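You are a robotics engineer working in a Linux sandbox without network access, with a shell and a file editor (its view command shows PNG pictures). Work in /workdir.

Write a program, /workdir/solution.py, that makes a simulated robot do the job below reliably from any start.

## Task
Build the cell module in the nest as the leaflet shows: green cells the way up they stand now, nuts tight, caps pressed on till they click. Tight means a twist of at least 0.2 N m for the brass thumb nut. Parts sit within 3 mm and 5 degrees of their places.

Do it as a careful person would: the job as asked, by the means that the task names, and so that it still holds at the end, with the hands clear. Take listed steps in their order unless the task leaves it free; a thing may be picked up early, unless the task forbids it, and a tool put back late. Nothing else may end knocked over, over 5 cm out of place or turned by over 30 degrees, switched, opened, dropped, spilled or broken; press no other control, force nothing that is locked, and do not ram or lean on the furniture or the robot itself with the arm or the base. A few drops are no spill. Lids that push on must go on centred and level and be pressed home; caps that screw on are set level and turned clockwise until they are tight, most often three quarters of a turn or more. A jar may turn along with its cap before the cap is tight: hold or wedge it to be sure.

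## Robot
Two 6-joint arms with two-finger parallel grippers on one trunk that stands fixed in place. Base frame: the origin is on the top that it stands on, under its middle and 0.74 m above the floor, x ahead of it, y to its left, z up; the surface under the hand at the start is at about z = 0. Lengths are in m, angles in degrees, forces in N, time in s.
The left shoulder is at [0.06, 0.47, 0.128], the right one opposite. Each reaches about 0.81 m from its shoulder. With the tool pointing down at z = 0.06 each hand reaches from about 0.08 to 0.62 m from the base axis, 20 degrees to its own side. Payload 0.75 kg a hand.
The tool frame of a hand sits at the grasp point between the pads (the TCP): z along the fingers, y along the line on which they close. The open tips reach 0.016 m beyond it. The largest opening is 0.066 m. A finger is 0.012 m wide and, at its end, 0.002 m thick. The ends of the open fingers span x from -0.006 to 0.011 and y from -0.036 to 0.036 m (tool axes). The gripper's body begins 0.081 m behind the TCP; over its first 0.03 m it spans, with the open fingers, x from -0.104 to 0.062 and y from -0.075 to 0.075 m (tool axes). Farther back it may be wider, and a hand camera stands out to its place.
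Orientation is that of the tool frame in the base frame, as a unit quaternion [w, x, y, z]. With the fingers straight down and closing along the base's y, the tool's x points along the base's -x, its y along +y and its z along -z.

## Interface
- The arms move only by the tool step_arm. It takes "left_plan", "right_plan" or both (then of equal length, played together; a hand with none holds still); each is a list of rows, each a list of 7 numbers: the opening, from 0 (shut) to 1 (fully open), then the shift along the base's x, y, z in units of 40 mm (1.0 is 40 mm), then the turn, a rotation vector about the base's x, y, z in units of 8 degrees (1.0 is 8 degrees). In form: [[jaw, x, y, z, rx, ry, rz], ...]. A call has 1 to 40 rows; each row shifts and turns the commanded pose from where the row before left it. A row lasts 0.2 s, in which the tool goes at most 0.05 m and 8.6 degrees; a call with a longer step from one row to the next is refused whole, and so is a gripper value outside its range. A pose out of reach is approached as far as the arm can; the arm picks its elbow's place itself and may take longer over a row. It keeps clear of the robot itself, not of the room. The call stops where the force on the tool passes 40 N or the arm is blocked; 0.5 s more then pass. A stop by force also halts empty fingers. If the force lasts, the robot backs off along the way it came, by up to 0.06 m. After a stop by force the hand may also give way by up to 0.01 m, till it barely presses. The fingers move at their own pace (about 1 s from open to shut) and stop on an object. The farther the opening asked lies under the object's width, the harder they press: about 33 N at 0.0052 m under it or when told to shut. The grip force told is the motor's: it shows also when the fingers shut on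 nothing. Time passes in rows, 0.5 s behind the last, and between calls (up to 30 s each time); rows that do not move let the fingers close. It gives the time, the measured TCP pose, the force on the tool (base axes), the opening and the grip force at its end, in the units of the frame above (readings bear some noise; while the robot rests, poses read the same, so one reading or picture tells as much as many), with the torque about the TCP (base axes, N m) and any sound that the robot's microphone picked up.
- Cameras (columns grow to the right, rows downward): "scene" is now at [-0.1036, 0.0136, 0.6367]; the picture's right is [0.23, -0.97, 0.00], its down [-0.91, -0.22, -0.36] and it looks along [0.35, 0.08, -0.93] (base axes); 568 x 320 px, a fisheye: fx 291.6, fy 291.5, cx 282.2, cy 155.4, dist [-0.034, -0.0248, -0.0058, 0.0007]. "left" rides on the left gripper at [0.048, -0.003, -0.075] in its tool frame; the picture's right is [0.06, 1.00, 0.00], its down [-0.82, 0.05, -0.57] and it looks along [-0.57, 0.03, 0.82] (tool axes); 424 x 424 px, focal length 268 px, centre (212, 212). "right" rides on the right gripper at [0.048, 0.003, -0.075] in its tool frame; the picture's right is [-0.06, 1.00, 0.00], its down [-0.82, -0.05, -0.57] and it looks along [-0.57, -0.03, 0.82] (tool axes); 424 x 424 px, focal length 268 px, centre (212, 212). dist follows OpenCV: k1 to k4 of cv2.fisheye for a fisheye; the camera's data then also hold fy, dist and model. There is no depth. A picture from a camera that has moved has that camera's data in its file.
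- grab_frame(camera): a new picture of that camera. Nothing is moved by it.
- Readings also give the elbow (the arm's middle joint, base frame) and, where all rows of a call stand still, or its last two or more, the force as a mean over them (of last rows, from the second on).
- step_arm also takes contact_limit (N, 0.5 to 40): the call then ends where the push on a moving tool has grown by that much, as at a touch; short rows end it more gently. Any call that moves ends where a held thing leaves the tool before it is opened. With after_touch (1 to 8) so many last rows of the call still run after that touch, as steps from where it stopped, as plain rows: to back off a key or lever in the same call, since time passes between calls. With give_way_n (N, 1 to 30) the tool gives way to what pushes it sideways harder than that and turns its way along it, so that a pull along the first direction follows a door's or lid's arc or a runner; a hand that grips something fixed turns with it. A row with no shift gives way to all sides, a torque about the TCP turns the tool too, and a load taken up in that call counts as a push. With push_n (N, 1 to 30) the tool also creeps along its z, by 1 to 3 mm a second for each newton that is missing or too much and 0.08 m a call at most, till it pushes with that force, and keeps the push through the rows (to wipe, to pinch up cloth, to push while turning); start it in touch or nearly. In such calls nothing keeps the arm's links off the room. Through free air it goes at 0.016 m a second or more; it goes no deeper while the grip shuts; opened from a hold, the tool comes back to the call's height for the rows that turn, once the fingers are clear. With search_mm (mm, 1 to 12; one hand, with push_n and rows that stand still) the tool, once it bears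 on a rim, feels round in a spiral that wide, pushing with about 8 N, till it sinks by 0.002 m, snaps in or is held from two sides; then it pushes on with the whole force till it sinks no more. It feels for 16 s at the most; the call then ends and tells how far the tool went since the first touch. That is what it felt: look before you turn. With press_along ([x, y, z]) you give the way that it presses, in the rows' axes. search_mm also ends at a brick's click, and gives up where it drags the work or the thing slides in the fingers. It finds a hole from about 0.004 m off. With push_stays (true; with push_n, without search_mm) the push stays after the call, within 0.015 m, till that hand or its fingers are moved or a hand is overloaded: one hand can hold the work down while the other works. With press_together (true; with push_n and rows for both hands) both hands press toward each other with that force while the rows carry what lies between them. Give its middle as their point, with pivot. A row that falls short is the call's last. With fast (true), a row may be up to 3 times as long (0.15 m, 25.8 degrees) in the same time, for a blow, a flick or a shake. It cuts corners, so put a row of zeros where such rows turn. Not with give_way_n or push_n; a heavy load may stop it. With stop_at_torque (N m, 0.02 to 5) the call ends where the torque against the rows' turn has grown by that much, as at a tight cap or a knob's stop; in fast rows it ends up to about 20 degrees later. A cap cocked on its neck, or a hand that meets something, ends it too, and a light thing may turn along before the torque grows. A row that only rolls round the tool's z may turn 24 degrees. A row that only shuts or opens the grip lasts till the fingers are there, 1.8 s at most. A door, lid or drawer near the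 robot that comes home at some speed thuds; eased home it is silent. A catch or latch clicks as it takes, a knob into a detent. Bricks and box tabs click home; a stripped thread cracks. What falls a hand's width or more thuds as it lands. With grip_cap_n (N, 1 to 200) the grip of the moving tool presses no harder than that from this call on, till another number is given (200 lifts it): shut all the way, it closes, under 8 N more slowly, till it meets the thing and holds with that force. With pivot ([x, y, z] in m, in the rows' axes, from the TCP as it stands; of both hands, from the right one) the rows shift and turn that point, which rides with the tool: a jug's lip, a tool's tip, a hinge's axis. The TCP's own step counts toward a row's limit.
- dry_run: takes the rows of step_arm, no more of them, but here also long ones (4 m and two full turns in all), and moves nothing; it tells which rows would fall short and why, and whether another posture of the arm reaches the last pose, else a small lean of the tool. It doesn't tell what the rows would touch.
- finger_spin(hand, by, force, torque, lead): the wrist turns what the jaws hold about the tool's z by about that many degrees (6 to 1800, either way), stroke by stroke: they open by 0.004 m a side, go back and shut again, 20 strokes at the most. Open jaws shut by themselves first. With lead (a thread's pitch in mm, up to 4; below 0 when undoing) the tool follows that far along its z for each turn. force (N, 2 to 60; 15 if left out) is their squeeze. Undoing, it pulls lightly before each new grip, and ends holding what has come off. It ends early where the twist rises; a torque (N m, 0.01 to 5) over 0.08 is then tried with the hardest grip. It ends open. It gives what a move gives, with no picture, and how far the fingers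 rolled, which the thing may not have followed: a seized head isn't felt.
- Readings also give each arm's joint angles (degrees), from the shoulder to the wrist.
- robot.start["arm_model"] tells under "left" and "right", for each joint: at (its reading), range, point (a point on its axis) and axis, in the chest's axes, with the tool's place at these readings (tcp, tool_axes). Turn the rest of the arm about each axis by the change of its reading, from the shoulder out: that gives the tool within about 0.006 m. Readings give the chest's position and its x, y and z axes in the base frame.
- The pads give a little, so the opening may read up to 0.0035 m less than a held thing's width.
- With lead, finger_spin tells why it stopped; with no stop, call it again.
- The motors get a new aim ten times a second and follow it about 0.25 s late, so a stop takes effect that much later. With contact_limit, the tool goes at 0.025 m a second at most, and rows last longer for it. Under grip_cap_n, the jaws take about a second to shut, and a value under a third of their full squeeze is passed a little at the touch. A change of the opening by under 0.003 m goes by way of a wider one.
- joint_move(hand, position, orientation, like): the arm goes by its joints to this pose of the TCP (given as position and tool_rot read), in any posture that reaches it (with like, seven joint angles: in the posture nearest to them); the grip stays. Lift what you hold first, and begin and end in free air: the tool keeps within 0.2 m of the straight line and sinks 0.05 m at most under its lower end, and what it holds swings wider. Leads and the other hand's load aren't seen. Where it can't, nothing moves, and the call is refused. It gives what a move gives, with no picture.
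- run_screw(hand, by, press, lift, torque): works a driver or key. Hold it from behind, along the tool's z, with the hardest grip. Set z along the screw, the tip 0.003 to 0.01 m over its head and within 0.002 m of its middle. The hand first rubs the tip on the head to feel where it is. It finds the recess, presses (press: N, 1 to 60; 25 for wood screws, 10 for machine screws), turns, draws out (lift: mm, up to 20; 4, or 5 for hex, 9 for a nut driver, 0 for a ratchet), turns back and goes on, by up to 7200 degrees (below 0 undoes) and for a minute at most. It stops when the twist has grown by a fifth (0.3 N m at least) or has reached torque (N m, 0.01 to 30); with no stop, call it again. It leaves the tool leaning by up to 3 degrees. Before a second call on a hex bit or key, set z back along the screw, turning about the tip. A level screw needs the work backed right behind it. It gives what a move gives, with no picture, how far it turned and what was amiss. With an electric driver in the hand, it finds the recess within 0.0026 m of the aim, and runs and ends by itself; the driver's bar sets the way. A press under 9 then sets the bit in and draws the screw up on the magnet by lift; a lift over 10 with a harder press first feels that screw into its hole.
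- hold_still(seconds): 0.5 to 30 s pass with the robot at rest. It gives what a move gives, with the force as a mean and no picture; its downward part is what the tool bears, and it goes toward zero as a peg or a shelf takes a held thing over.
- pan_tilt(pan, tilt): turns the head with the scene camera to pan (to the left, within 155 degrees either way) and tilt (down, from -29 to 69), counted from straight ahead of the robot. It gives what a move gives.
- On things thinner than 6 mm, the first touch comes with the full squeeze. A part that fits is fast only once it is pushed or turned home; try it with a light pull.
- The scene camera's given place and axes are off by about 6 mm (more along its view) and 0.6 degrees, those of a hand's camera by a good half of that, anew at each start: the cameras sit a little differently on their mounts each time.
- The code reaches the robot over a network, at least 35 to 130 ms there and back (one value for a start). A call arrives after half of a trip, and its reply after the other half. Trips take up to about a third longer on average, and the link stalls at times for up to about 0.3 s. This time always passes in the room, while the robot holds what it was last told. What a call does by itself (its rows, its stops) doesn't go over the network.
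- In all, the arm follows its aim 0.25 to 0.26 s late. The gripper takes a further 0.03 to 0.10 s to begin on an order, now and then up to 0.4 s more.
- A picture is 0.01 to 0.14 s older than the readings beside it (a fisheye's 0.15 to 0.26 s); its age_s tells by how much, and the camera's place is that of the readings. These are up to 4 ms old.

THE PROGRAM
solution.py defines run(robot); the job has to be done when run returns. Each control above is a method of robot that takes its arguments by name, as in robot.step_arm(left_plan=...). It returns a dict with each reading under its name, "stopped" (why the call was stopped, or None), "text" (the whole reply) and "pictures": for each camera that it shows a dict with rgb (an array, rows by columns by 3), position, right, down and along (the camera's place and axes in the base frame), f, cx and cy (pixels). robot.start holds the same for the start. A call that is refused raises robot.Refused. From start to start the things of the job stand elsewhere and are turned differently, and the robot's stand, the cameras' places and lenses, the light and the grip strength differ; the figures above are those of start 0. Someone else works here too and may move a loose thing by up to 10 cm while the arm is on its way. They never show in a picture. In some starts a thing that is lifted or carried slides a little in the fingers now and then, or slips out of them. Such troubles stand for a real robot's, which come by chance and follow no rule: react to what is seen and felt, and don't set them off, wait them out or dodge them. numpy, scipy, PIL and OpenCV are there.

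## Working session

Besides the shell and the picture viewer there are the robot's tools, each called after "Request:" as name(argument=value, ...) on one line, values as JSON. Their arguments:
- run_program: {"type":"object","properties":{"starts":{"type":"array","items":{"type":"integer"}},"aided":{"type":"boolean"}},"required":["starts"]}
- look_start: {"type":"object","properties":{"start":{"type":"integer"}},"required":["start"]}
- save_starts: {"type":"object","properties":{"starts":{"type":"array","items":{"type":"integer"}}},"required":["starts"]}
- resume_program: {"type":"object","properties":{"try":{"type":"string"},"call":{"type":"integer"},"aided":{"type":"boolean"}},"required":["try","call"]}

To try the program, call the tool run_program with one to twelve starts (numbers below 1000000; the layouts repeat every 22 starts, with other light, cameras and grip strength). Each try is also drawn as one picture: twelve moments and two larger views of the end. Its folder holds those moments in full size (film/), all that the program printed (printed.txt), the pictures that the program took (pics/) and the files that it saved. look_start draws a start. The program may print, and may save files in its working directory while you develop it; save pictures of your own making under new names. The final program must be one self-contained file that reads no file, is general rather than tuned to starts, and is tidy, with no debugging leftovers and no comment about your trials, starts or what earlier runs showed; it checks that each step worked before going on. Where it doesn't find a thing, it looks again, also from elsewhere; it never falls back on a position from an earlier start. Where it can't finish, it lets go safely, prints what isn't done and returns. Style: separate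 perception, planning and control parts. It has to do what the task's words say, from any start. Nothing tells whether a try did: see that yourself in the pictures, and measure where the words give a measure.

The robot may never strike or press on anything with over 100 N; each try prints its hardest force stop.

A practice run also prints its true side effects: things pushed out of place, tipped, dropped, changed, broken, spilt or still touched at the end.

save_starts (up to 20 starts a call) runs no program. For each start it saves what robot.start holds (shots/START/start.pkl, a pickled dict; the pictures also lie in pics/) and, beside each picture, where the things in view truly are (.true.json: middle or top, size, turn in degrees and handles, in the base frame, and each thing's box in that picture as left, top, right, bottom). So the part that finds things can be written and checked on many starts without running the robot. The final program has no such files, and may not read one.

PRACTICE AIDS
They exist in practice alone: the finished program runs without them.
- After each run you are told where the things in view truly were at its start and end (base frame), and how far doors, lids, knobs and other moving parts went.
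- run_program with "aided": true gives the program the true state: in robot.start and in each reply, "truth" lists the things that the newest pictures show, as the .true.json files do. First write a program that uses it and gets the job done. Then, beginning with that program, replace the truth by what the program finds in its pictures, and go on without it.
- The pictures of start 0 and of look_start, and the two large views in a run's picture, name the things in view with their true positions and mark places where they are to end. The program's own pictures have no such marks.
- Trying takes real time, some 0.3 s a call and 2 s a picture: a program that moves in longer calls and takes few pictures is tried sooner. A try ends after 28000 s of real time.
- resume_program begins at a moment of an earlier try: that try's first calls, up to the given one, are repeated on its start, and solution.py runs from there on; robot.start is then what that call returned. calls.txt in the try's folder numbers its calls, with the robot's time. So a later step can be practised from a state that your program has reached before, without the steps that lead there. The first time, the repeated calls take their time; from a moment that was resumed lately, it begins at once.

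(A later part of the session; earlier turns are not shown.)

```bash
cd /workdir && ls && ls dev src runs | head -120 && wc -l src/*
```

```text
bak
build.py
dev
pics
runs
shots
solution.py
src
start0
tmp
dev:
an1.py
an2.py
an3.py
an4.py
an5.py
an6.py
ba1.py
ba2.py
ba3.py
base.py
c1.py
c2.py
dbg.py
e2.py
e3.py
e4.py
ed.py
edges0.py
f1.py
f2.py
f3.py
f4.py
g1.py
g2.py
h1.py
h2.py
h3.py
h4.py
h5.py
h6.py
h7.py
h8.py
h9.py
kin0.py
l1.py
load.py
m1.py
m2.py
meas.py
mt.py
n1.py
n2.py
n3.py
n4.py
n5.py
o1.py
o2.py
p1.py
p2.py
par.sh
pr.py
probe.py
q1.py
q2.py
q3.py
rec.py
rect.py
s1.py
s2.py
s3.py
sh.py
sol.py
trace.py
x_grip.py
x_hyst.py
x_ins.py
x_job.py
x_nut.py
x_servo.py
x_survey.py
x_sv.py

runs:
002_start1
003_start0
004_start14
004_start5
004_start6
005_start4
005_start9
007_start27
007_start5
008_start0
008_start1
008_start10
008_start11
008_start2
008_start3
008_start4
008_start5
008_start6
008_start7
008_start8
008_start9
009_start12
009_start13
009_start14
009_start15
009_start16
009_start17
009_start18
009_start19
010_start12
010_start6
011_start12
011_start6
012_start12
012_start6
013_start6
014_start6
015_start0
015_start6
016_start1
016_start6
017_start1
017_start3
017_start8
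017_start9
018_start8
   172 src/10_geometry.py
   248 src/20_shapes.py
   144 src/25_robot.py
   308 src/30_views.py
   245 src/35_finding.py
   164 src/40_bench.py
   347 src/45_planning.py
    94 src/48_seats.py
   194 src/50_control.py
   249 src/60_handling.py
   192 src/70_job.py
  2357 total
```

```bash
cd /workdir && python build.py trace.py && cat build.py dev/par.sh dev/p1.py && (cd dev && (bash par.sh p1.py > ../tmp/p1.out 2>&1 &) ) ; cat src/10_geometry.py src/20_shapes.py
```

```text
import sys,glob,base64,zlib,pickle
parts=[open(f).read() for f in sorted(glob.glob('/workdir/src/[0-9]*.py'))]
src=''.join(parts).rstrip()+'\n'
open('/workdir/dev/sol.py','w').write(src)
extra=''.join('\n\n'+open('/workdir/dev/'+f).read() for f in sys.argv[1:] if f.endswith('.py'))
cp=[open(f,'rb').read() for f in sys.argv[1:] if f.endswith('.pkl')]
if extra: extra+='\nSTATES=[pickle.loads(s) for s in pickle.loads(zlib.decompress(base64.b64decode(%r)))]\n'%base64.b64encode(zlib.compress(pickle.dumps(cp)))
extra+=''.join(a+'\n' for a in sys.argv[1:] if '=' in a)
if 'lib' not in sys.argv: open('/workdir/solution.py','w').write(src+extra)
#!/bin/bash
export OMP_NUM_THREADS=1 OPENBLAS_NUM_THREADS=1
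python $1 0 1 2 3 4 5 6 7 8 9 > ../tmp/o1 2>&1 & python $1 10 11 12 13 14 15 16 17 18 19 > ../tmp/o2 2>&1; wait; cat ../tmp/o1 ../tmp/o2
from load import *
def desc(m):
    if m is None: return 'NONE'
    a,b=m.start@m.grip,m.end@m.grip
    return '%s%.0f/%.0f c%.1f'%('LR'[m.arm],angle_between(a[:3,2],-Z),angle_between(b[:3,2],-Z),m.cost)
for s in map(int,sys.argv[1:]):
    b,models=loadbench(s); t=time.time(); out=[]
    for seat in SEATS:
        txt=seat.name[:3]+':'; show=False
        for hop in range(6):
            if not b.loose(seat.name): txt+='MISSING'; show=True; break
            m=plan_for_seat(b,seat,models); txt+=('' if m is None or m.final else '(%s)'%m.thing.name[:3])+desc(m)+' '
            show|= m is None or not m.final or m.cost>2.5
            if m is None: break
            m.thing.pose=m.end
            if m.final: m.thing.pose=seat.goal(b); b.module.append(m.thing); break
        if show: out.append(txt)
    print(s,'%.0fs'%(time.time()-t),'| '.join(out),flush=True)
"""Builds the cell module in its nest with two arms.

The file has five parts: geometry, the shapes of the things, perception, planning, and control
with the job itself. Lengths are in millimetres and angles in degrees; only the calls to the
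robot use metres. A pose is a 4 x 4 matrix.
"""
import copy
import functools
import itertools
import math

import cv2
import numpy as np
from scipy.linalg import block_diag
from scipy.spatial import ConvexHull
from scipy.spatial.transform import Rotation

# ======================================================================================
# Geometry
# ======================================================================================

X, Y, Z = np.eye(3)


def length(v):
    return np.sqrt(np.sum(np.square(v), axis=-1))


def unit(v):
    return v / np.maximum(length(v), 1e-9)[..., None]


def dot(a, b):
    return np.sum(a * b, axis=-1)


def ramp(value, low, high):
    """0 at low, 1 at high, and linear between."""
    return np.clip((value - low) / (high - low), 0, 1)


def angle_between(a, b):
    return np.degrees(np.arccos(np.clip(dot(unit(a), unit(b)), -1, 1)))


def turn(vector):
    """The rotation matrix of a rotation vector."""
    return cv2.Rodrigues(np.radians(np.asarray(vector, float)))[0]


def turn_vector(matrix):
    sine = (matrix - matrix.T)[[2, 0, 1], [1, 2, 0]] / 2
    angle = math.degrees(math.atan2(length(sine), (np.trace(matrix) - 1) / 2))
    return unit(sine) * angle if angle < 170 else Rotation.from_matrix(matrix).as_rotvec(degrees=True)


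def turn_onto(a, b):
    """The smallest rotation that takes direction a to direction b."""
    axis = np.cross(a, b)
    if length(axis) < 1e-6:
        axis = np.cross(a, X if abs(a[0]) < 0.7 else Y)
    return turn(unit(axis) * angle_between(a, b))


def frame(place=(0, 0, 0), axes=None):
    pose = np.eye(4)
    pose[:3, 3] = place
    if axes is not None:
        pose[:3, :3] = axes
    return pose


def level(x, y, z=0.0, yaw=0.0):
    return frame((x, y, z), turn(Z * yaw))


def yaw_of(direction):
    return math.degrees(math.atan2(direction[1], direction[0]))


def inverse(pose):
    return frame(-pose[:3, 3] @ pose[:3, :3], pose[:3, :3].T)


def carry(pose, points):
    return np.asarray(points) @ pose[:3, :3].T + pose[:3, 3]


def shifted(pose, shift):
    return frame(pose[:3, 3] + shift, pose[:3, :3])


def nudged(pose, step):
    """The pose shifted by step[:3] and turned about its own origin by step[3:]."""
    return frame(pose[:3, 3] + step[:3], turn(step[3:]) @ pose[:3, :3])


def step_between(start, end):
    """The step that nudges start onto end."""
    return np.concatenate([end[:3, 3] - start[:3, 3], turn_vector(end[:3, :3] @ start[:3, :3].T)])


class Solid:
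    """A convex piece of a thing."""

    FACES = 14

    def __init__(self, corners):
        self.corners = np.array(corners, float)
        planes = np.unique(ConvexHull(self.corners).equations.round(4) + 0.0, axis=0)
        self.planes = planes[np.arange(self.FACES) % len(planes)]
        self.centre = self.corners.mean(0)
        self.radius = length(self.corners - self.centre).max()


def block(xs, ys, zs):
    return Solid(list(itertools.product(xs, ys, zs)))


def slab(long, wide, zs):
    return block((-long / 2, long / 2), (-wide / 2, wide / 2), zs)


def spokes(count):
    angles = (np.arange(count) + 0.5) * 2 * np.pi / count
    return np.stack([np.cos(angles), np.sin(angles), np.zeros(count)], axis=1)


def drum(radius, zs, x=0.0):
    return Solid(np.vstack([radius * spokes(12) + (x, 0, z) for z in zs]))


class Obstacles:
    """The solids of several things in the base frame, for sight lines and clearances."""

    def __init__(self, things):
        planes, centres, radii = [np.zeros((0, Solid.FACES, 4))], [np.zeros((0, 3))], [[]]
        for thing in things:
            planes.append(thing.shape.planes @ inverse(thing.pose))
            centres.append(carry(thing.pose, thing.shape.centres))
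            radii.append(thing.shape.radii)
        self.planes, self.centres, self.radii = map(np.concatenate, (planes, centres, radii))

    def hide(self, eye, points):
        """Tells for each point whether a solid lies between it and the eye."""
        rays = unit(points - eye)
        towards = self.centres - eye
        along = rays @ towards.T
        near = dot(towards, towards) - along ** 2 < self.radii ** 2
        ray, solid = np.nonzero(near & (along - self.radii < length(points - eye)[:, None]))
        planes = self.planes[solid]
        start = planes[..., :3] @ eye + planes[..., 3] + 0.5
        end = np.einsum("nkj,nj->nk", planes[..., :3], (points - rays)[ray]) + planes[..., 3] + 0.5
        crossing = start / np.where(start == end, 1e-9, start - end)
        enter = np.where(start > 0, np.where(end > 0, 2, crossing), 0).max(1, initial=0)
        leave = np.where(end > 0, np.where(start > 0, -1, crossing), 1).min(1, initial=1)
        hidden = np.zeros(len(points), bool)
        hidden[ray[enter < leave]] = True
        return hidden

    def gaps(self, points, limit=25.0):
        """The distance of each point from the nearest solid, up to the limit."""
        squares = (dot(points, points)[:, None] - 2 * points @ self.centres.T
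                   + dot(self.centres, self.centres))
        point, solid = np.nonzero(squares < (self.radii + limit) ** 2)
        planes = self.planes[solid]
        outside = np.einsum("nkj,nj->nk", planes[..., :3], points[point]) + planes[..., 3]
        gaps = np.full(len(points), limit)
        np.minimum.at(gaps, point, outside.max(1, initial=-np.inf))
        return gaps


# ======================================================================================
# The shapes of the things
# ======================================================================================

# An edge is sought where a mix of red, green and blue falls; "either" takes a rise as well.
HUES = {"light": (1 / 3, 1 / 3, 1 / 3), "dark": (-1 / 3, -1 / 3, -1 / 3),
        "either": (1 / 3, 1 / 3, 1 / 3), "green": (-0.5, 1, -0.5), "blue": (-1, 0, 1),
        "brass": (0.5, 0.5, -1), "copper": (1, 0, -1), "red": (1, -0.5, -0.5)}
HUE_NAMES = list(HUES)
HUE_MIXES = np.array(list(HUES.values()), np.float32)

# The columns of a table of edge samples. A sample is seen while its front face is turned
# towards the camera and its back face away; OUT points to the side where its hue falls.
# A sample with a RADIUS lies on a rod's axis and stands for the rod's left or right side.
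POINT, ALONG, OUT, FRONT, BACK = (slice(3 * k, 3 * k + 3) for k in range(5))
HUE, RADIUS, OWNER = 15, 16, 17


def samples(points, along, out, front, back, hue, radius=0.0):
    columns = np.broadcast_arrays(points, along, out, front, back)
    return np.column_stack([*columns, np.tile((HUE_NAMES.index(hue), radius, 0), (len(points), 1))])


def points_along(a, b, spacing):
    count = max(2, round(length(b - a) / spacing))
    return a + (np.arange(count)[:, None] + 0.5) / count * (b - a)


def outline(points, along, one, other, hue):
    """The edge between two faces, seen while it is on the thing's outline."""
    return np.vstack([samples(points, along, one + other, one, other, hue),
                      samples(points, along, one + other, other, one, hue)])


def slab_outline(long, wide, zs, hue, spacing=6.0):
    half = np.array([long, wide, zs[1] - zs[0]]) / 2
    tables = []
    for along, one, other in ((X, Y, Z), (Y, Z, X), (Z, X, Y)):
        if along @ half > spacing:
            for a, b in itertools.product((-1, 1), repeat=2):
                middle = (a * one + b * other) * half + Z * np.mean(zs)
                points = points_along(middle - along * half, middle + along * half, spacing)
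                tables.append(outline(points, along, a * one, b * other, hue))
    return np.vstack(tables)


def top_border(long, wide, z, hue, out=1, wall=0, spacing=6.0):
    """A rectangle on a top face. With a wall that faces outwards (1) or inwards (-1) below
    it, only the sides whose wall is turned away are used."""
    half = np.array([long, wide, 0]) / 2
    tables = []
    for along, side in ((X, Y), (X, -Y), (Y, X), (Y, -X)):
        middle = side * half + Z * z
        points = points_along(middle - along * half, middle + along * half, spacing)
        tables.append(samples(points, along, out * side, Z, wall * side if wall else -Z, hue))
    return np.vstack(tables)


def ring(centre, radius, hue, out=1, wall=0, face=Z, count=16):
    """A circle on a flat face, with the same options as top_border."""
    radial = spokes(count)
    return samples(centre + radius * radial, np.cross(Z, radial), out * radial, face,
                   wall * radial if wall else -face, hue)


def rim(centre, radius, face, hue, count=20):
    """The rim at the end of a cylinder, seen where it is on the outline."""
    radial = spokes(count)
    return outline(centre + radius * radial, np.cross(Z, radial), face, radial, hue)


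def rod(x, radius, zs, hue, spacing=3.0):
    """The two sides of an upright cylinder."""
    points = points_along(np.array([x, 0, zs[0]]), np.array([x, 0, zs[1]]), spacing)
    return np.vstack([samples(points, Z, Z, Z, Z, hue, side * radius) for side in (-1, 1)])


class Shape:
    """Convex solids, a table of edge samples, and the tint by which the thing is known.
    Details, if there are any, take the place of the edges in views from close by."""

    def __init__(self, solids, edges=(), tint=None, details=()):
        self.solids, self.tint = solids, tint
        self.edges = np.vstack([np.zeros((0, OWNER + 1)), *edges])
        self.details = np.vstack(details) if details else self.edges
        self.planes = np.array([solid.planes for solid in solids])
        self.centres = np.array([solid.centre for solid in solids])
        self.radii = np.array([solid.radius for solid in solids])
        self.corners = np.vstack([solid.corners for solid in solids])
        self.centre = self.centres[0]


class Thing:
    """A shape at a pose. Its origin is the middle of its underside."""

    def __init__(self, name, shape, pose):
        self.name, self.shape, self.pose = name, shape, pose

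    @property
    def centre(self):
        return carry(self.pose, self.shape.centre)

    @property
    def corners(self):
        return carry(self.pose, self.shape.corners)

    @property
    def tilt(self):
        return angle_between(self.pose[:3, 2], Z)

    def at(self, pose):
        return Thing(self.name, self.shape, pose)


NEST_FLOOR, NEST_TOP = 12.0, 22.0
CARRIER_LONG, CARRIER_WIDE, CARRIER_TOP, POCKET_FLOOR = 190.0, 58.0, 30.0, 4.0
STUD_X, STUD_SHOULDER, STUD_TOP = 84.0, 59.0, 85.0
PLATE_TOP, PIN_X, PIN_TOP = 10.0, 12.0, 17.0
CELL_RADIUS, CELL_TOP = 9.2, 65.0
BAR_LONG, BAR_WIDE, BAR_TOP = 92.0, 22.0, 3.0
BAR_STUD_X, BAR_PIN_X, POST_X, POST_RADIUS, POST_FOOT, POST_TOP = 35.0, -37.0, -13.0, 5.0, 7.0, 21.0
NUT_RADIUS, NUT_TOP, HUB_RADIUS, HUB_TOP = 13.0, 14.2, 6.0, 4.4
CAP_RADIUS, CAP_TOP = 8.8, 18.5
POCKETS = [((k - 2.5) * 22.0 + row * 5.5, row * 12.5) for row in (1, -1) for k in range(6)]


def nest_shape():
    walls = [block((-106, 106), (side * 30, side * 40), (NEST_FLOOR, NEST_TOP)) for side in (-1, 1)]
    ends = [block((side * 96, side * 106), (-40, 40), (NEST_FLOOR, NEST_TOP)) for side in (-1, 1)]
    return Shape([slab(250, 105, (0, NEST_FLOOR)), *walls, *ends],
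                 [top_border(212.4, 80.2, NEST_TOP, "light", wall=1),
                  top_border(192.2, 60.5, NEST_TOP, "light", out=-1, wall=-1),
                  top_border(250.5, 105.1, 11.5, "either", wall=1)], "grey")


def rest_shape():
    ribs = [block((x - 4, x + 4), (-40, 40), (6, 14)) for x in (-73, -1)]
    return Shape([slab(250, 90, (0, 6)), *ribs], [slab_outline(250.9, 90.7, (0, 5.8), "blue")], "blue")


def leaflet_shape():
    """The leaning board with the leaflet. Its origin is the middle of its front foot."""
    slope = np.array([0, 0.51, 0.86])
    foot = samples(points_along(-210 * X, 210 * X, 10.0) + Z, X, -Y, Z, -Z, "light")
    sides = [samples(side * 210 * X + points_along(0 * slope, 60 * slope, 4.0), slope, side * X, Z, -Z, "light")
             for side in (-1, 1)]
    corners = [side * 212 * X + corner for side in (-1, 1) for corner in (0 * Y, 175 * Y, 340 * slope)]
    return Shape([Solid(corners)], [foot, *sides], "grey")


def carrier_shape():
    posts = [drum(6.4, (CARRIER_TOP, STUD_SHOULDER), x) for x in (-STUD_X, STUD_X)]
    studs = [drum(3.0, (STUD_SHOULDER, STUD_TOP), x) for x in (-STUD_X, STUD_X)]
    mouths = [ring(np.array([x, y, CARRIER_TOP]), 10.9, "light", count=12) for x, y in POCKETS]
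    border = slab_outline(CARRIER_LONG, CARRIER_WIDE, (0, CARRIER_TOP), "dark")
    return Shape([slab(CARRIER_LONG, CARRIER_WIDE, (0, CARRIER_TOP)), *posts, *studs], [border], "dark",
                 [border, *(mouth[np.abs(mouth[:, OUT] @ X) < 0.9] for mouth in mouths)])


def plate_shape():
    pins = [drum(2.0, (PLATE_TOP, PIN_TOP), x) for x in (-PIN_X, PIN_X)]
    return Shape([slab(CARRIER_LONG, CARRIER_WIDE, (0, PLATE_TOP)), *pins],
                 [slab_outline(CARRIER_LONG, CARRIER_WIDE, (0, PLATE_TOP), "dark", 4.0)], "dark")


def cell_shape():
    top, sides = CELL_TOP * Z, (3, CELL_TOP - 3)
    edges = [rim(0 * Z, CELL_RADIUS, -Z, "green"), rim(top, CELL_RADIUS, Z, "green"),
             ring(top, 6.45, "either", out=-1), rod(0, CELL_RADIUS, sides, "green")]
    details = [rim(0 * Z, 9.3, -Z, "green", 32), rim(0 * Z, 8.9, -Z, "light", 32), rim(top - 0.3 * Z, 8.9, Z, "either", 32),
               ring(top, 6.45, "either", out=-1, count=24), rod(0, 9.4, sides, "green"), rod(0, CELL_RADIUS, sides, "either")]
    return Shape([drum(CELL_RADIUS, (0, CELL_TOP))], edges, "green", details)


def bar_flanks():
    """The long borders of a bar's two narrow sides, seen from nearly straight before them."""
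    tables = []
    for side, (z, out) in itertools.product((-Y, Y), ((0, -Z), (BAR_TOP, Z))):
        points = points_along(-BAR_LONG / 2 * X, BAR_LONG / 2 * X, 3.0) + side * BAR_WIDE / 2 + Z * z
        tables.append(samples(points, X, out, 0.2 * side - out, -0.8 * side - out, "light"))
    return np.vstack(tables)


def bar_shape(hue):
    solids = [slab(BAR_LONG, BAR_WIDE, (0, BAR_TOP)), drum(8.0, (BAR_TOP, POST_FOOT), POST_X),
              drum(POST_RADIUS, (POST_FOOT, POST_TOP), POST_X)]
    edges = [ring(np.array([x, 0, BAR_TOP]), radius, "light" if hue == "either" else hue, out=-1, count=12)
             for x, radius in ((BAR_STUD_X, 3.3), (BAR_PIN_X, 2.4))]
    edges += [rim(np.array([POST_X, 0, POST_TOP - 0.7]), POST_RADIUS, Z, "either", 12),
              rod(POST_X, POST_RADIUS, (POST_FOOT + 1, POST_TOP - 2), "either", 1.5)]
    if hue == "copper":
        return Shape(solids, [slab_outline(BAR_LONG, BAR_WIDE, (0, BAR_TOP), hue, 3.0), *edges], hue)
    top, underside = (top_border(BAR_LONG, BAR_WIDE, z, hue, spacing=3.0) for z in (BAR_TOP, 0))
    underside[:, FRONT.start:BACK.stop] *= -1
    return Shape(solids, [top, underside, bar_flanks(), *edges], "grey")


def nut_shape():
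    return Shape([drum(NUT_RADIUS, (HUB_TOP, NUT_TOP)), drum(HUB_RADIUS, (0, HUB_TOP))],
                 [rim(HUB_TOP * Z, NUT_RADIUS, -Z, "brass", 28), rim(NUT_TOP * Z, NUT_RADIUS, Z, "brass", 28),
                  ring(NUT_TOP * Z, 3.4, "dark", count=12), ring(0 * Z, 3.4, "dark", face=-Z, count=12),
                  rod(0, NUT_RADIUS, (HUB_TOP + 1, NUT_TOP - 1), "brass"), rim(0 * Z, HUB_RADIUS, -Z, "either", 12)], "brass")


def cap_shape(hue):
    return Shape([drum(CAP_RADIUS, (0, CAP_TOP))],
                 [rim(0 * Z, CAP_RADIUS, -Z, hue), rim((CAP_TOP - 1.2) * Z, CAP_RADIUS, Z, hue),
                  rod(0, CAP_RADIUS, (1, CAP_TOP - 3), hue, 2.0)], hue)


SHAPES = {"nest": nest_shape(), "rest": rest_shape(), "leaflet": leaflet_shape(), "carrier": carrier_shape(),
          "rack": Shape([slab(180, 137, (0, 21))], [slab_outline(178, 135, (0, 20.5), "dark")], "dark"),
          "plate": plate_shape(), "cell": cell_shape(), "nut": nut_shape(),
          "copper bar": bar_shape("copper"), "aluminium bar": bar_shape("either"),
          "red cap": cap_shape("red"), "black cap": cap_shape("dark")}
FIXTURES = ("nest", "rest", "rack", "leaflet")


def make(name, pose):
    return Thing(name, SHAPES[name], pose)


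def edge_table(things, close=False):
    """The edge samples of several things in the base frame."""
    tables = []
    for number, thing in enumerate(things):
        table = (thing.shape.details if close else thing.shape.edges).copy()
        table[:, :HUE] = (table[:, :HUE].reshape(-1, 3) @ thing.pose[:3, :3].T).reshape(-1, HUE)
        table[:, POINT] += thing.pose[:3, 3]
        table[:, OWNER] = number
        tables.append(table)
    return np.vstack(tables)


def facing_edges(table, eye):
    """The samples of a table that are turned towards an eye."""
    sight = eye - table[:, POINT]
    facing = (dot(sight, table[:, FRONT]) > 0.08 * length(sight)) & (dot(sight, table[:, BACK]) < 0)
    towards = sight - dot(sight, table[:, ALONG])[:, None] * table[:, ALONG]
    rods = (table[:, RADIUS] != 0) & (length(towards) > np.maximum(0.12 * length(sight), 1.3 * np.abs(table[:, RADIUS])))
    sides, towards = table[rods], towards[rods]
    share = sides[:, RADIUS, None] / length(towards)[:, None]
    sideways = np.sign(share) * np.cross(sides[:, ALONG], unit(towards))
    sides[:, OUT] = np.abs(share) * unit(towards) + np.sqrt(1 - share ** 2) * sideways
    sides[:, POINT] += np.abs(sides[:, RADIUS, None]) * sides[:, OUT]
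    return np.vstack([table[facing], sides])
```

```bash
cd /workdir && cat src/25_robot.py src/30_views.py
```

```text
# ======================================================================================
# The robot's geometry
# ======================================================================================

HANDS = ("left", "right")
FULL_OPENING = 66.0
UPPER_ARM, FOREARM, WRIST_TO_TOOL = np.array([59.5, 0, 300.0]), 300.0, 200.0
JOINT_LOW = np.array([-175, -104, 2, -175, -105, -175.0])
JOINT_HIGH = np.array([175, 70, 178, 175, 126, 175.0])
MAST_ENDS = np.array([(-5, 0, 100), (-140, 0, 500.0)])


def tool_axes(heading, pitch=0.0, roll=0.0):
    """Fingers down, leaning by pitch towards the heading; the camera is on the rear side."""
    return turn(Z * heading) @ turn(-Y * pitch) @ turn(X * roll) @ np.diag([-1.0, 1, -1])


class ArmModel:
    """An arm's kinematics, with the errors that the calibration finds, and with the tool poses
    that plans should shun because something has just gone wrong there."""

    # Joint offsets (6), the camera's shift and turn on its mount (6), the shoulder's (5).
    ERROR_SPREAD = np.array([1.5, 1, 1, 3, 3, 3, 3, 3, 3, 0.35, 0.35, 0.35, 3, 3, 2, 0.4, 0.4])

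    def __init__(self, hand):
        self.hand = hand
        self.side = 1 if hand == "left" else -1
        self.shoulder = np.array([60.0, 470.0 * self.side, 128.0])
        self.mount, self.shunned = np.eye(4), []
        self.errors = np.zeros(len(self.ERROR_SPREAD))

    def links(self, joints):
        """The nominal poses of upper arm, forearm and tool."""
        upper = frame(self.shoulder, turn(-self.side * Z * joints[0]) @ turn(Y * joints[1]))
        fore = upper @ frame(UPPER_ARM, turn(Y * joints[2]))
        wrist = (turn(-self.side * Z * joints[3]) @ turn(Y * joints[4])
                 @ turn(-self.side * Z * joints[5]))
        return upper, fore, fore @ frame(FOREARM * Z + WRIST_TO_TOOL * wrist[:, 2], wrist)

    def nominal(self, joints):
        return self.links(joints)[2]

    def body(self, joints, opening):
        """The arm's moving parts as things."""
        shapes = (UPPER_ARM_SHAPE, FOREARM_SHAPE, hand_shape(round(opening)))
        return [Thing("arm", shape, self.stand(self.errors) @ pose)
                for shape, pose in zip(shapes, self.links(joints + self.errors[:6]))]

    def jacobian(self, joints):
        """The tool's shift and turn for one degree of each joint."""
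        pose = self.nominal(joints)
        changes = np.array([self.nominal(joints + change) - pose for change in 1e-4 * np.eye(6)]) / 1e-4
        spins = changes[:, :3, :3] @ pose[:3, :3].T
        return np.vstack([changes[:, :3, 3].T, np.degrees(spins[:, [2, 0, 1], [1, 2, 0]]).T])

    def stand(self, errors):
        return nudged(frame(self.shoulder), np.append(errors[12:], 0)) @ frame(-self.shoulder)

    def tool(self, joints, errors=None):
        """Where the tool truly is at these joint readings."""
        errors = self.errors if errors is None else errors
        return self.stand(errors) @ self.nominal(joints + errors[:6])

    def camera_in_tool(self, errors=None):
        return nudged(self.mount, (self.errors if errors is None else errors)[6:12])

    def camera(self, joints, errors=None):
        return self.tool(joints, errors) @ self.camera_in_tool(errors)

    def effects(self, joints):
        """How the camera is nudged by one unit of each error."""
        camera = self.camera(joints)
        return np.transpose([step_between(camera, self.camera(joints, self.errors + change))
                             for change in 0.01 * np.eye(len(self.errors))]) / 0.01

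    def nominal_joints(self, poses):
        """Joint angles for a stack of nominal tool poses; NaN where they are out of reach."""
        axes = poses[..., :3, :3]
        wrist = poses[..., :3, 3] - WRIST_TO_TOOL * axes[..., 2] - self.shoulder
        upper, crook = length(UPPER_ARM), math.atan2(UPPER_ARM[0], UPPER_ARM[2])
        cosine = (dot(wrist, wrist) - upper ** 2 - FOREARM ** 2) / (2 * upper * FOREARM)
        bend = np.arccos(np.where(np.abs(cosine) < 1, cosine, np.nan))
        swing = np.arctan2(wrist[..., 1], wrist[..., 0])
        lean = (np.arctan2(length(wrist[..., :2]), wrist[..., 2])
                - np.arctan2(FOREARM * np.sin(bend), upper + FOREARM * np.cos(bend)))
        outward = np.stack([np.cos(swing), np.sin(swing), 0 * swing], axis=-1)
        sine, cosine = np.sin(lean + bend)[..., None], np.cos(lean + bend)[..., None]
        fore = np.stack([cosine * outward - sine * Z, np.cross(Z, outward),
                         sine * outward + cosine * Z], axis=-2)
        rest = fore @ axes
        return np.degrees(np.stack([
            -self.side * swing, lean - crook, bend + crook,
            -self.side * np.arctan2(rest[..., 1, 2], rest[..., 0, 2]),
            np.arccos(np.clip(rest[..., 2, 2], -1, 1)),
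            -self.side * np.arctan2(rest[..., 2, 1], -rest[..., 2, 0])], axis=-1))

    def joints(self, poses):
        """The joint readings at which the tool is truly at these poses."""
        return self.nominal_joints(inverse(self.stand(self.errors)) @ poses) - self.errors[:6]

    def reaches(self, poses):
        """Whether the poses can be held with the arm clearly bent, off its joint limits and
        clear of the mast."""
        joints = self.joints(poses)
        within = (joints > JOINT_LOW + 4) & (joints < JOINT_HIGH - 4)
        return within.all(-1) & (joints[..., 2] > 28) & (joints[..., 4] > 15) & (self.mast_gap(joints) > 82)

    def mast_gap(self, joints):
        """How far the forearm's axis stays from the mast's."""
        swing, lean, bend = np.radians(np.moveaxis(joints[..., :3, None], -2, 0))
        outward = np.cos(swing) * X - self.side * np.sin(swing) * Y
        upper, fore = lean + math.atan2(UPPER_ARM[0], UPPER_ARM[2]), lean + bend
        elbow = self.shoulder + length(UPPER_ARM) * (np.sin(upper) * outward + np.cos(upper) * Z)
        points = elbow + np.multiply.outer(np.linspace(60, FOREARM + 20, 7), np.sin(fore) * outward + np.cos(fore) * Z)
        return length(np.cross(points - MAST_ENDS[0], unit(MAST_ENDS[1] - MAST_ENDS[0]))).min(0)


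# Sections of a finger: z, its span in x, and its span outwards from the opening.
FINGER = ((16, (-2.5, 7.5), (0, 1.5)), (-30, (-23, 20), (3.2, 24.5)),
          (-50, (-32, 25.4), (4.7, 28)), (-74, (-25, 18), (6.5, 28)))
TIP, PAD_X = FINGER[0][0], 2.5
PALM = [block((-31, 17), (-78, 78), (-97, -73)), block((-43, 20), (-30, 30), (-134, -97)),
        block((-118, -43), (-26, 26), (-138, -97)), block((17, 58), (-12, 12), (-93, -73)),
        block((-45, 45), (-45, 45), (-228, -134))]


@functools.cache
def fingers_shape(opening):
    return Shape([Solid([(x, side * (opening / 2 + y), z) for z, xs, ys in FINGER for x in xs for y in ys])
                  for side in (-1, 1)])


@functools.cache
def hand_shape(opening):
    return Shape([*PALM, *fingers_shape(opening).solids])


UPPER_ARM_SHAPE = Shape([block((-25, 25), (-55, 55), (-30, 325)), block((0, 90), (-55, 55), (265, 335))])
FOREARM_SHAPE = Shape([block((-30, 30), (-50, 50), (-30, 320))])
ARM_STAND = Shape([drum(110, (0, 16)), drum(68, (16, 150)), block((-200, 0), (-50, 50), (0, 75))])
MAST = Shape([drum(52, (0, 65)), drum(40, (65, 112)), Solid(np.vstack([20 * spokes(12) + end for end in MAST_ENDS]))])
STANDS = [Thing("mast", MAST, np.eye(4)), *(Thing("stand", ARM_STAND, level(60, y)) for y in (-470, 470))]


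# ======================================================================================
# Perception: pictures, and fitting the edges of known shapes to them
# ======================================================================================

# By how many pixels an edge of each hue is seen too far out.
EDGE_BIAS = np.array([{"dark": -0.5, "green": -0.6, "blue": -0.9}.get(name, 0.0) for name in HUE_NAMES])
EDGE_NOISE = 0.35
VIEW_SPREAD = np.array([0.4, 0.4, 0.4, 0.1, 0.1, 0.1])
CLOSE_BY = 215.0


class Chart:
    """A grid of places on the bench; rows run along x and columns along y."""

    def __init__(self, low, high, step):
        self.low, self.high, self.step = np.array(low, float), np.array(high, float), step
        self.shape = tuple(int(count) + 1 for count in (self.high - self.low) // step)

    def points(self, z):
        places = self.low + self.step * np.moveaxis(np.indices(self.shape), 0, -1)
        return np.dstack([places, np.full(self.shape, z)])


BENCH = Chart((-30, -560), (620, 580), 2.0)


def dark_spots(image):
    """How much darker each pixel is than a small ring all around it."""
    bright = image.max(2) + 0.15
    spots = np.zeros_like(bright)
    for radius in (3, 4.5, 7):
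        around = np.zeros((17, 17), np.uint8)
        around[tuple((8 + radius * spokes(12)[:, :2]).round().astype(int).T)] = 1
        darkest, brightest = cv2.erode(bright, around), cv2.dilate(bright, around)
        spots = np.maximum(spots, (1 - bright / darkest) * ramp(darkest, 0.55, 0.7) * ramp(darkest / brightest, 0.6, 0.8))
    return cv2.GaussianBlur(cv2.dilate(ramp(spots, 0.05, 0.25), np.ones((2, 2))), (0, 0), 0.8)


def bright_lines(image):
    """How much each pixel lies on a thin line that is brighter than both its sides."""
    above = cv2.morphologyEx(image.min(2), cv2.MORPH_TOPHAT, np.ones((6, 6), np.uint8))
    return cv2.GaussianBlur(cv2.dilate(ramp(above, 0.06, 0.22), np.ones((3, 3))), (0, 0), 0.8)


def likeness(image, tint):
    """How much each pixel looks like a tint, from 0 to 1."""
    red, green, blue = np.moveaxis(image, -1, 0) + 0.03
    if tint == "spot":
        return dark_spots(image)
    if tint == "line":
        return bright_lines(image)
    if tint == "dark":
        return ramp(np.maximum(np.maximum(red, green), blue), 0.55, 0.4) * ramp(blue - red, 0.2, 0.12)
    if tint == "grey":
        return ramp(green, 0.45, 0.6) * ramp(np.abs(red - blue) / green, 0.3, 0.2)
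    if tint == "paper":
        return ramp(red, 1.1, 1.25)
    if tint == "blue":
        return ramp(blue / red, 1.3, 1.6) * ramp(blue, 0.2, 0.3)
    if tint == "cream":
        return ramp(red / blue, 1.04, 1.12) * ramp(red / blue, 1.5, 1.35) * ramp(green, 0.8, 1.0)
    if tint == "green":
        return ramp(green / blue, 1.08, 1.18) * ramp(green / red, 1.0, 1.04) * ramp(green, 0.2, 0.3)
    warm = ramp(red / blue, 1.35, 1.7) * ramp(red, 0.2, 0.3)
    yellowness = (green - blue) / np.maximum(red - blue, 1e-3)
    if tint == "brass":
        return warm * ramp(yellowness, 0.5, 0.6) * ramp(yellowness, 1.05, 0.95)
    if tint == "copper":
        return warm * ramp(yellowness, 0.14, 0.22) * ramp(yellowness, 0.6, 0.5)
    return warm * ramp(yellowness, 0.2, 0.12)


def camera_pose(picture):
    axes = Rotation.from_matrix(np.array([picture[k] for k in ("right", "down", "along")]).T)
    return frame(1000 * np.array(picture["position"]), axes.as_matrix())


def straightened(picture):
    """A picture as a pinhole camera would take it: colours, valid pixels, camera matrix."""
    rgb = picture["rgb"].astype(np.float32)
    matrix = np.array([[picture["f"], 0, picture["cx"] - 0.5],
                       [0, picture.get("fy", picture["f"]), picture["cy"] - 0.5], [0, 0, 1]])
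    if "dist" not in picture:
        return rgb, np.ones(rgb.shape[:2], bool), matrix
    wide = np.array([[picture["f"], 0, 380], [0, picture["f"], 220], [0, 0, 1]])
    maps = cv2.fisheye.initUndistortRectifyMap(matrix, np.array(picture["dist"], float), np.eye(3),
                                               wide, (760, 440), cv2.CV_32FC1)
    valid = cv2.remap(np.ones(rgb.shape[:2], np.float32), *maps, cv2.INTER_LINEAR) > 0.99
    return cv2.remap(rgb, *maps, cv2.INTER_CUBIC, borderMode=cv2.BORDER_REPLICATE), valid, wide


class View:
    """A picture, scaled so that the bench is (1, 1, 1), and the pose of its camera."""

    def __init__(self, picture, others, model=None, joints=None, opening=FULL_OPENING):
        rgb, self.valid, self.matrix = straightened(picture)
        self.image = cv2.GaussianBlur(np.maximum(rgb, 0), (0, 0), 0.7)
        self.size = np.array(self.image.shape[1::-1])
        self.model, self.joints, self.opening = model, joints, opening
        self.unsettled = camera_pose(picture)
        self.slack = np.zeros(6)
        self.others, self.tints = others, {}
        self.update()
        self.image /= self.bench_colour()

    def bench_colour(self):
        pixels = self.project(BENCH.points(0)[::3, ::3].reshape(-1, 3))
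        columns, rows = pixels[self.shows(pixels)].round().astype(int).T
        colours = self.image[rows, columns]
        grey = (colours.min(1) > 0.65 * colours.max(1)) & (colours.mean(1) > 60)
        return np.median(colours[grey], axis=0) if grey.sum() > 20 else np.float32(140)

    def update(self):
        """Takes over a new calibration or a new slack, the error of this one view."""
        if self.model is not None:
            self.unsettled = self.model.camera(self.joints)
        self.pose = nudged(self.unsettled, self.slack)
        self.eye = self.pose[:3, 3]
        self.clear = self.valid & ~self.silhouette(self.others, 2)
        if self.model is not None:
            self.tool = self.pose @ inverse(self.model.camera_in_tool())
            self.fingers = Thing("fingers", fingers_shape(round(self.opening)), self.tool)
            self.clear &= ~self.silhouette([self.fingers], 3)

    def between_fingers(self):
        """The same view for things in the hand, which may lie in front of the fingers."""
        view = copy.copy(self)
        view.clear = self.valid
        return view

    def project(self, points):
        """Pixels of points in the base frame; those behind the camera fall far outside."""
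        local = (points - self.eye) @ self.pose[:3, :3]
        flat = local[..., :2] / np.maximum(local[..., 2:], 1e-3)
        return np.clip(flat * self.matrix.diagonal()[:2] + self.matrix[:2, 2], -1e4, 1e4)

    def lay(self, layer, chart, z):
        """A layer of this view, laid onto a chart at height z."""
        plane = np.array([[0, chart.step, chart.low[0]], [chart.step, 0, chart.low[1]], [0, 0, z], [0, 0, 1]])
        return cv2.warpPerspective(layer, self.matrix @ inverse(self.pose)[:3] @ plane, chart.shape[::-1],
                                   flags=cv2.INTER_LINEAR | cv2.WARP_INVERSE_MAP)

    def tinted(self, tint):
        if tint not in self.tints:
            self.tints[tint] = likeness(self.image, tint)
        return self.tints[tint]

    def bench_weight(self):
        """How much each pixel tells about the bench: steep and near sight lines count most."""
        pixels = np.dstack([*np.indices(self.size[::-1], np.float32)[::-1], np.ones(self.size[::-1], np.float32)])
        down = -unit(pixels @ (self.pose[:3, :3] @ np.linalg.inv(self.matrix)).T)[..., 2]
        return (self.clear * ramp(down, 0.3, 0.55) * down * 300 / self.eye[2]).astype(np.float32)

    def shows(self, pixels, border=4):
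        """Whether the pixels lie in the picture and beside the hand's own fingers."""
        inside = ((pixels > border) & (pixels < self.size - 1 - border)).all(-1)
        columns, rows = np.moveaxis(np.where(inside[..., None], pixels, 0).round().astype(int), -1, 0)
        return inside & self.clear[rows, columns]

    def silhouette(self, things, grow=0):
        mask = np.zeros(self.image.shape[:2], np.uint8)
        for thing in things:
            for solid in thing.shape.solids:
                corners = carry(thing.pose, solid.corners)
                depth = (corners - self.eye) @ self.pose[:3, 2]
                ahead, behind = depth > 10, depth <= 10
                share = (depth[ahead, None] - 10) / (depth[ahead, None] - depth[behind])
                cut = corners[ahead, None] + share[..., None] * (corners[behind] - corners[ahead, None])
                if ahead.any():
                    pixels = self.project(np.vstack([corners[ahead], cut.reshape(-1, 3)]))
                    hull = cv2.convexHull(np.round(8 * pixels).astype(np.int32))
                    cv2.fillConvexPoly(mask, hull, 1, shift=3)
        return cv2.dilate(mask, np.ones((2 * grow + 1,) * 2, np.uint8)) > 0

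    def edges_in_sight(self, table, obstacles):
        """The edge samples that this view shows, with their pixels and outward normals."""
        table = facing_edges(table, self.eye)
        table = table[self.shows(self.project(table[:, POINT]))]
        table = table[~obstacles.hide(self.eye, table[:, POINT])]
        across = np.cross(table[:, ALONG], table[:, POINT] - self.eye)
        across *= np.where(dot(across, table[:, OUT]) < 0, -1, 1)[:, None]
        return table, self.project(table[:, POINT]), unit((across @ self.pose[:3, :3])[:, :2])

    def find_edges(self, pixels, normals, hues, reach):
        """How far along its normal each edge truly lies, and how strong it is."""
        if not len(pixels):
            return np.zeros(0), np.zeros(0)
        steps = np.arange(-reach - 1, reach + 1.01, 0.5)
        line = pixels[:, None] + steps[:, None] * normals[:, None]
        sideways = normals[:, None, ::-1] * (-1, 1)
        colours = sum(cv2.remap(self.image, (line + k * sideways).astype(np.float32), None,
                                cv2.INTER_CUBIC, borderMode=cv2.BORDER_REPLICATE) for k in (-1, 0, 1))
        profile = np.einsum("nsc,nc->ns", colours, HUE_MIXES[hues]) / 3
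        fall = profile[:, :-2] - profile[:, 2:]
        fall = np.where((hues == HUE_NAMES.index("either"))[:, None], np.abs(fall), fall)
        before, here, after, steps = fall[:, :-2], fall[:, 1:-1], fall[:, 2:], steps[2:-2]
        peaks = np.where((here >= before) & (here > after), np.maximum(here, 0), 0)
        best = np.arange(len(pixels)), (peaks * np.exp(-0.8 * (steps / reach) ** 2)).argmax(1)
        curve = np.minimum(before[best] - 2 * here[best] + after[best], -1e-6)
        fine = np.clip(0.25 * (before[best] - after[best]) / curve, -0.25, 0.25)
        return steps[best[1]] + fine - EDGE_BIAS[hues], peaks[best]


class Guess:
    """What is known of a thing's pose before a fit: a spread along and about the axes of a pivot."""

    def __init__(self, thing, spread, pivot=None):
        self.thing, self.pose = thing, thing.pose
        pivot = frame(thing.pose[:3, 3]) if pivot is None else pivot
        lever = np.eye(6)
        lever[:3, 3:] = np.radians(np.cross(np.eye(3), pivot[:3, 3] - thing.pose[:3, 3]).T)
        scaled = np.kron(np.eye(2), pivot[:3, :3].T) @ lever / np.asarray(spread, float)[:, None]
        self.weight = scaled.T @ scaled

    def pull(self):
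        return self.weight @ step_between(self.thing.pose, self.pose)


def sliding(thing, spread=10.0, yaw=10.0):
    """The thing keeps its height and its tilt."""
    return Guess(thing, (spread, spread, 0.02, 0.01, 0.01, yaw))


def floating(thing, spread=10.0, angle=20.0):
    return Guess(thing, [spread] * 3 + [angle] * 3)


class Matches:
    """The edges of some things in one view: how far off they are, and how that changes
    when a thing or the view is nudged."""

    def __init__(self, view, things, table, obstacles, reach):
        table, pixels, normals = view.edges_in_sight(table, obstacles)
        self.owners = table[:, OWNER].astype(int)
        self.misses, strengths = view.find_edges(pixels, normals, table[:, HUE].astype(int), reach)
        self.weights = (ramp(strengths, 0.012, 0.07) / (EDGE_NOISE * reach) ** 2
                        / (1 + (self.misses / (0.3 * reach)) ** 2) ** 2)
        self.met = ramp(strengths, 0.012, 0.03) * ramp(np.abs(self.misses), 1.3, 0.5)
        points = table[:, POINT]
        slopes = dot(view.project(points + 0.01 * np.eye(3)[:, None]) - pixels, normals).T / 0.01
        origins = np.array([thing.pose[:3, 3] for thing in things])[self.owners]
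        self.of_thing = np.hstack([slopes, np.radians(np.cross(points - origins, slopes))])
        self.of_view = -np.hstack([slopes, np.radians(np.cross(points - view.eye, slopes))])


def all_matches(views, things, scene, reach):
    close = [length(view.eye - things[0].centre) < CLOSE_BY for view in views]
    tables, obstacles = {flag: edge_table(things, flag) for flag in set(close)}, Obstacles(scene)
    return [Matches(view, things, tables[flag], obstacles, reach) for view, flag in zip(views, close)]


def agreement(views, things, scene):
    """For each thing the share of its edges that the views confirm, and how many they show."""
    met, seen = np.zeros(len(things)), np.zeros(len(things))
    for matches in all_matches(views, things, scene, 2):
        met += np.bincount(matches.owners, matches.met, len(things))
        seen += np.bincount(matches.owners, minlength=len(things))
    return met / np.maximum(seen, 1), seen


def fit(views, guesses, scene, reaches):
    """Moves each guessed thing until its edges meet those in the views. The scene hides what
    lies behind it, and each reach (pixels) is one round."""
    things = [guess.thing for guess in guesses]
    for reach in reaches:
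        normal = np.array([guess.weight for guess in guesses])
        gradient = np.array([guess.pull() for guess in guesses])
        for matches in all_matches(views, things, scene, reach):
            weights = (np.arange(len(things))[:, None] == matches.owners) * matches.weights
            weighted = weights[:, None] * matches.of_thing.T
            normal += weighted @ matches.of_thing
            gradient += weighted @ matches.misses
        for thing, step in zip(things, np.linalg.solve(normal, gradient[..., None])[..., 0]):
            thing.pose = nudged(thing.pose, step)


def adjust(views, guesses, scene, reaches, models=(), view_spread=VIEW_SPREAD):
    """Like fit, but the views and the given arm models move along with the things."""
    things = [guess.thing for guess in guesses]
    count = len(ArmModel.ERROR_SPREAD)
    view_at, model_at = 6 * len(things), 6 * (len(things) + len(views))
    for reach in reaches:
        normal = block_diag(*(guess.weight for guess in guesses), *(np.diag(view_spread ** -2.0) for _ in views),
                            *(np.diag(model.ERROR_SPREAD ** -2) for model in models))
        gradient = np.concatenate([*(guess.pull() for guess in guesses),
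                                   *(-view.slack / view_spread ** 2 for view in views),
                                   *(-model.errors / model.ERROR_SPREAD ** 2 for model in models)])
        for number, (view, matches) in enumerate(zip(views, all_matches(views, things, scene, reach))):
            rows = np.zeros((len(matches.owners), len(gradient)))
            np.put_along_axis(rows, 6 * matches.owners[:, None] + np.arange(6), matches.of_thing, 1)
            rows[:, view_at + 6 * number:][:, :6] = matches.of_view
            if view.model in models:
                effects = matches.of_view @ view.model.effects(view.joints)
                rows[:, model_at + count * models.index(view.model):][:, :count] = effects
            used = np.flatnonzero(rows.any(0))
            weighted = rows[:, used] * matches.weights[:, None]
            normal[np.ix_(used, used)] += weighted.T @ rows[:, used]
            gradient[used] += weighted.T @ matches.misses
        step = np.linalg.solve(normal, gradient)
        for number, thing in enumerate(things):
            thing.pose = nudged(thing.pose, step[6 * number:][:6])
        for number, model in enumerate(models):
            model.errors = model.errors + step[model_at + count * number:][:count]
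        for number, view in enumerate(views):
            view.slack = view.slack + step[view_at + 6 * number:][:6]
            view.update()
```

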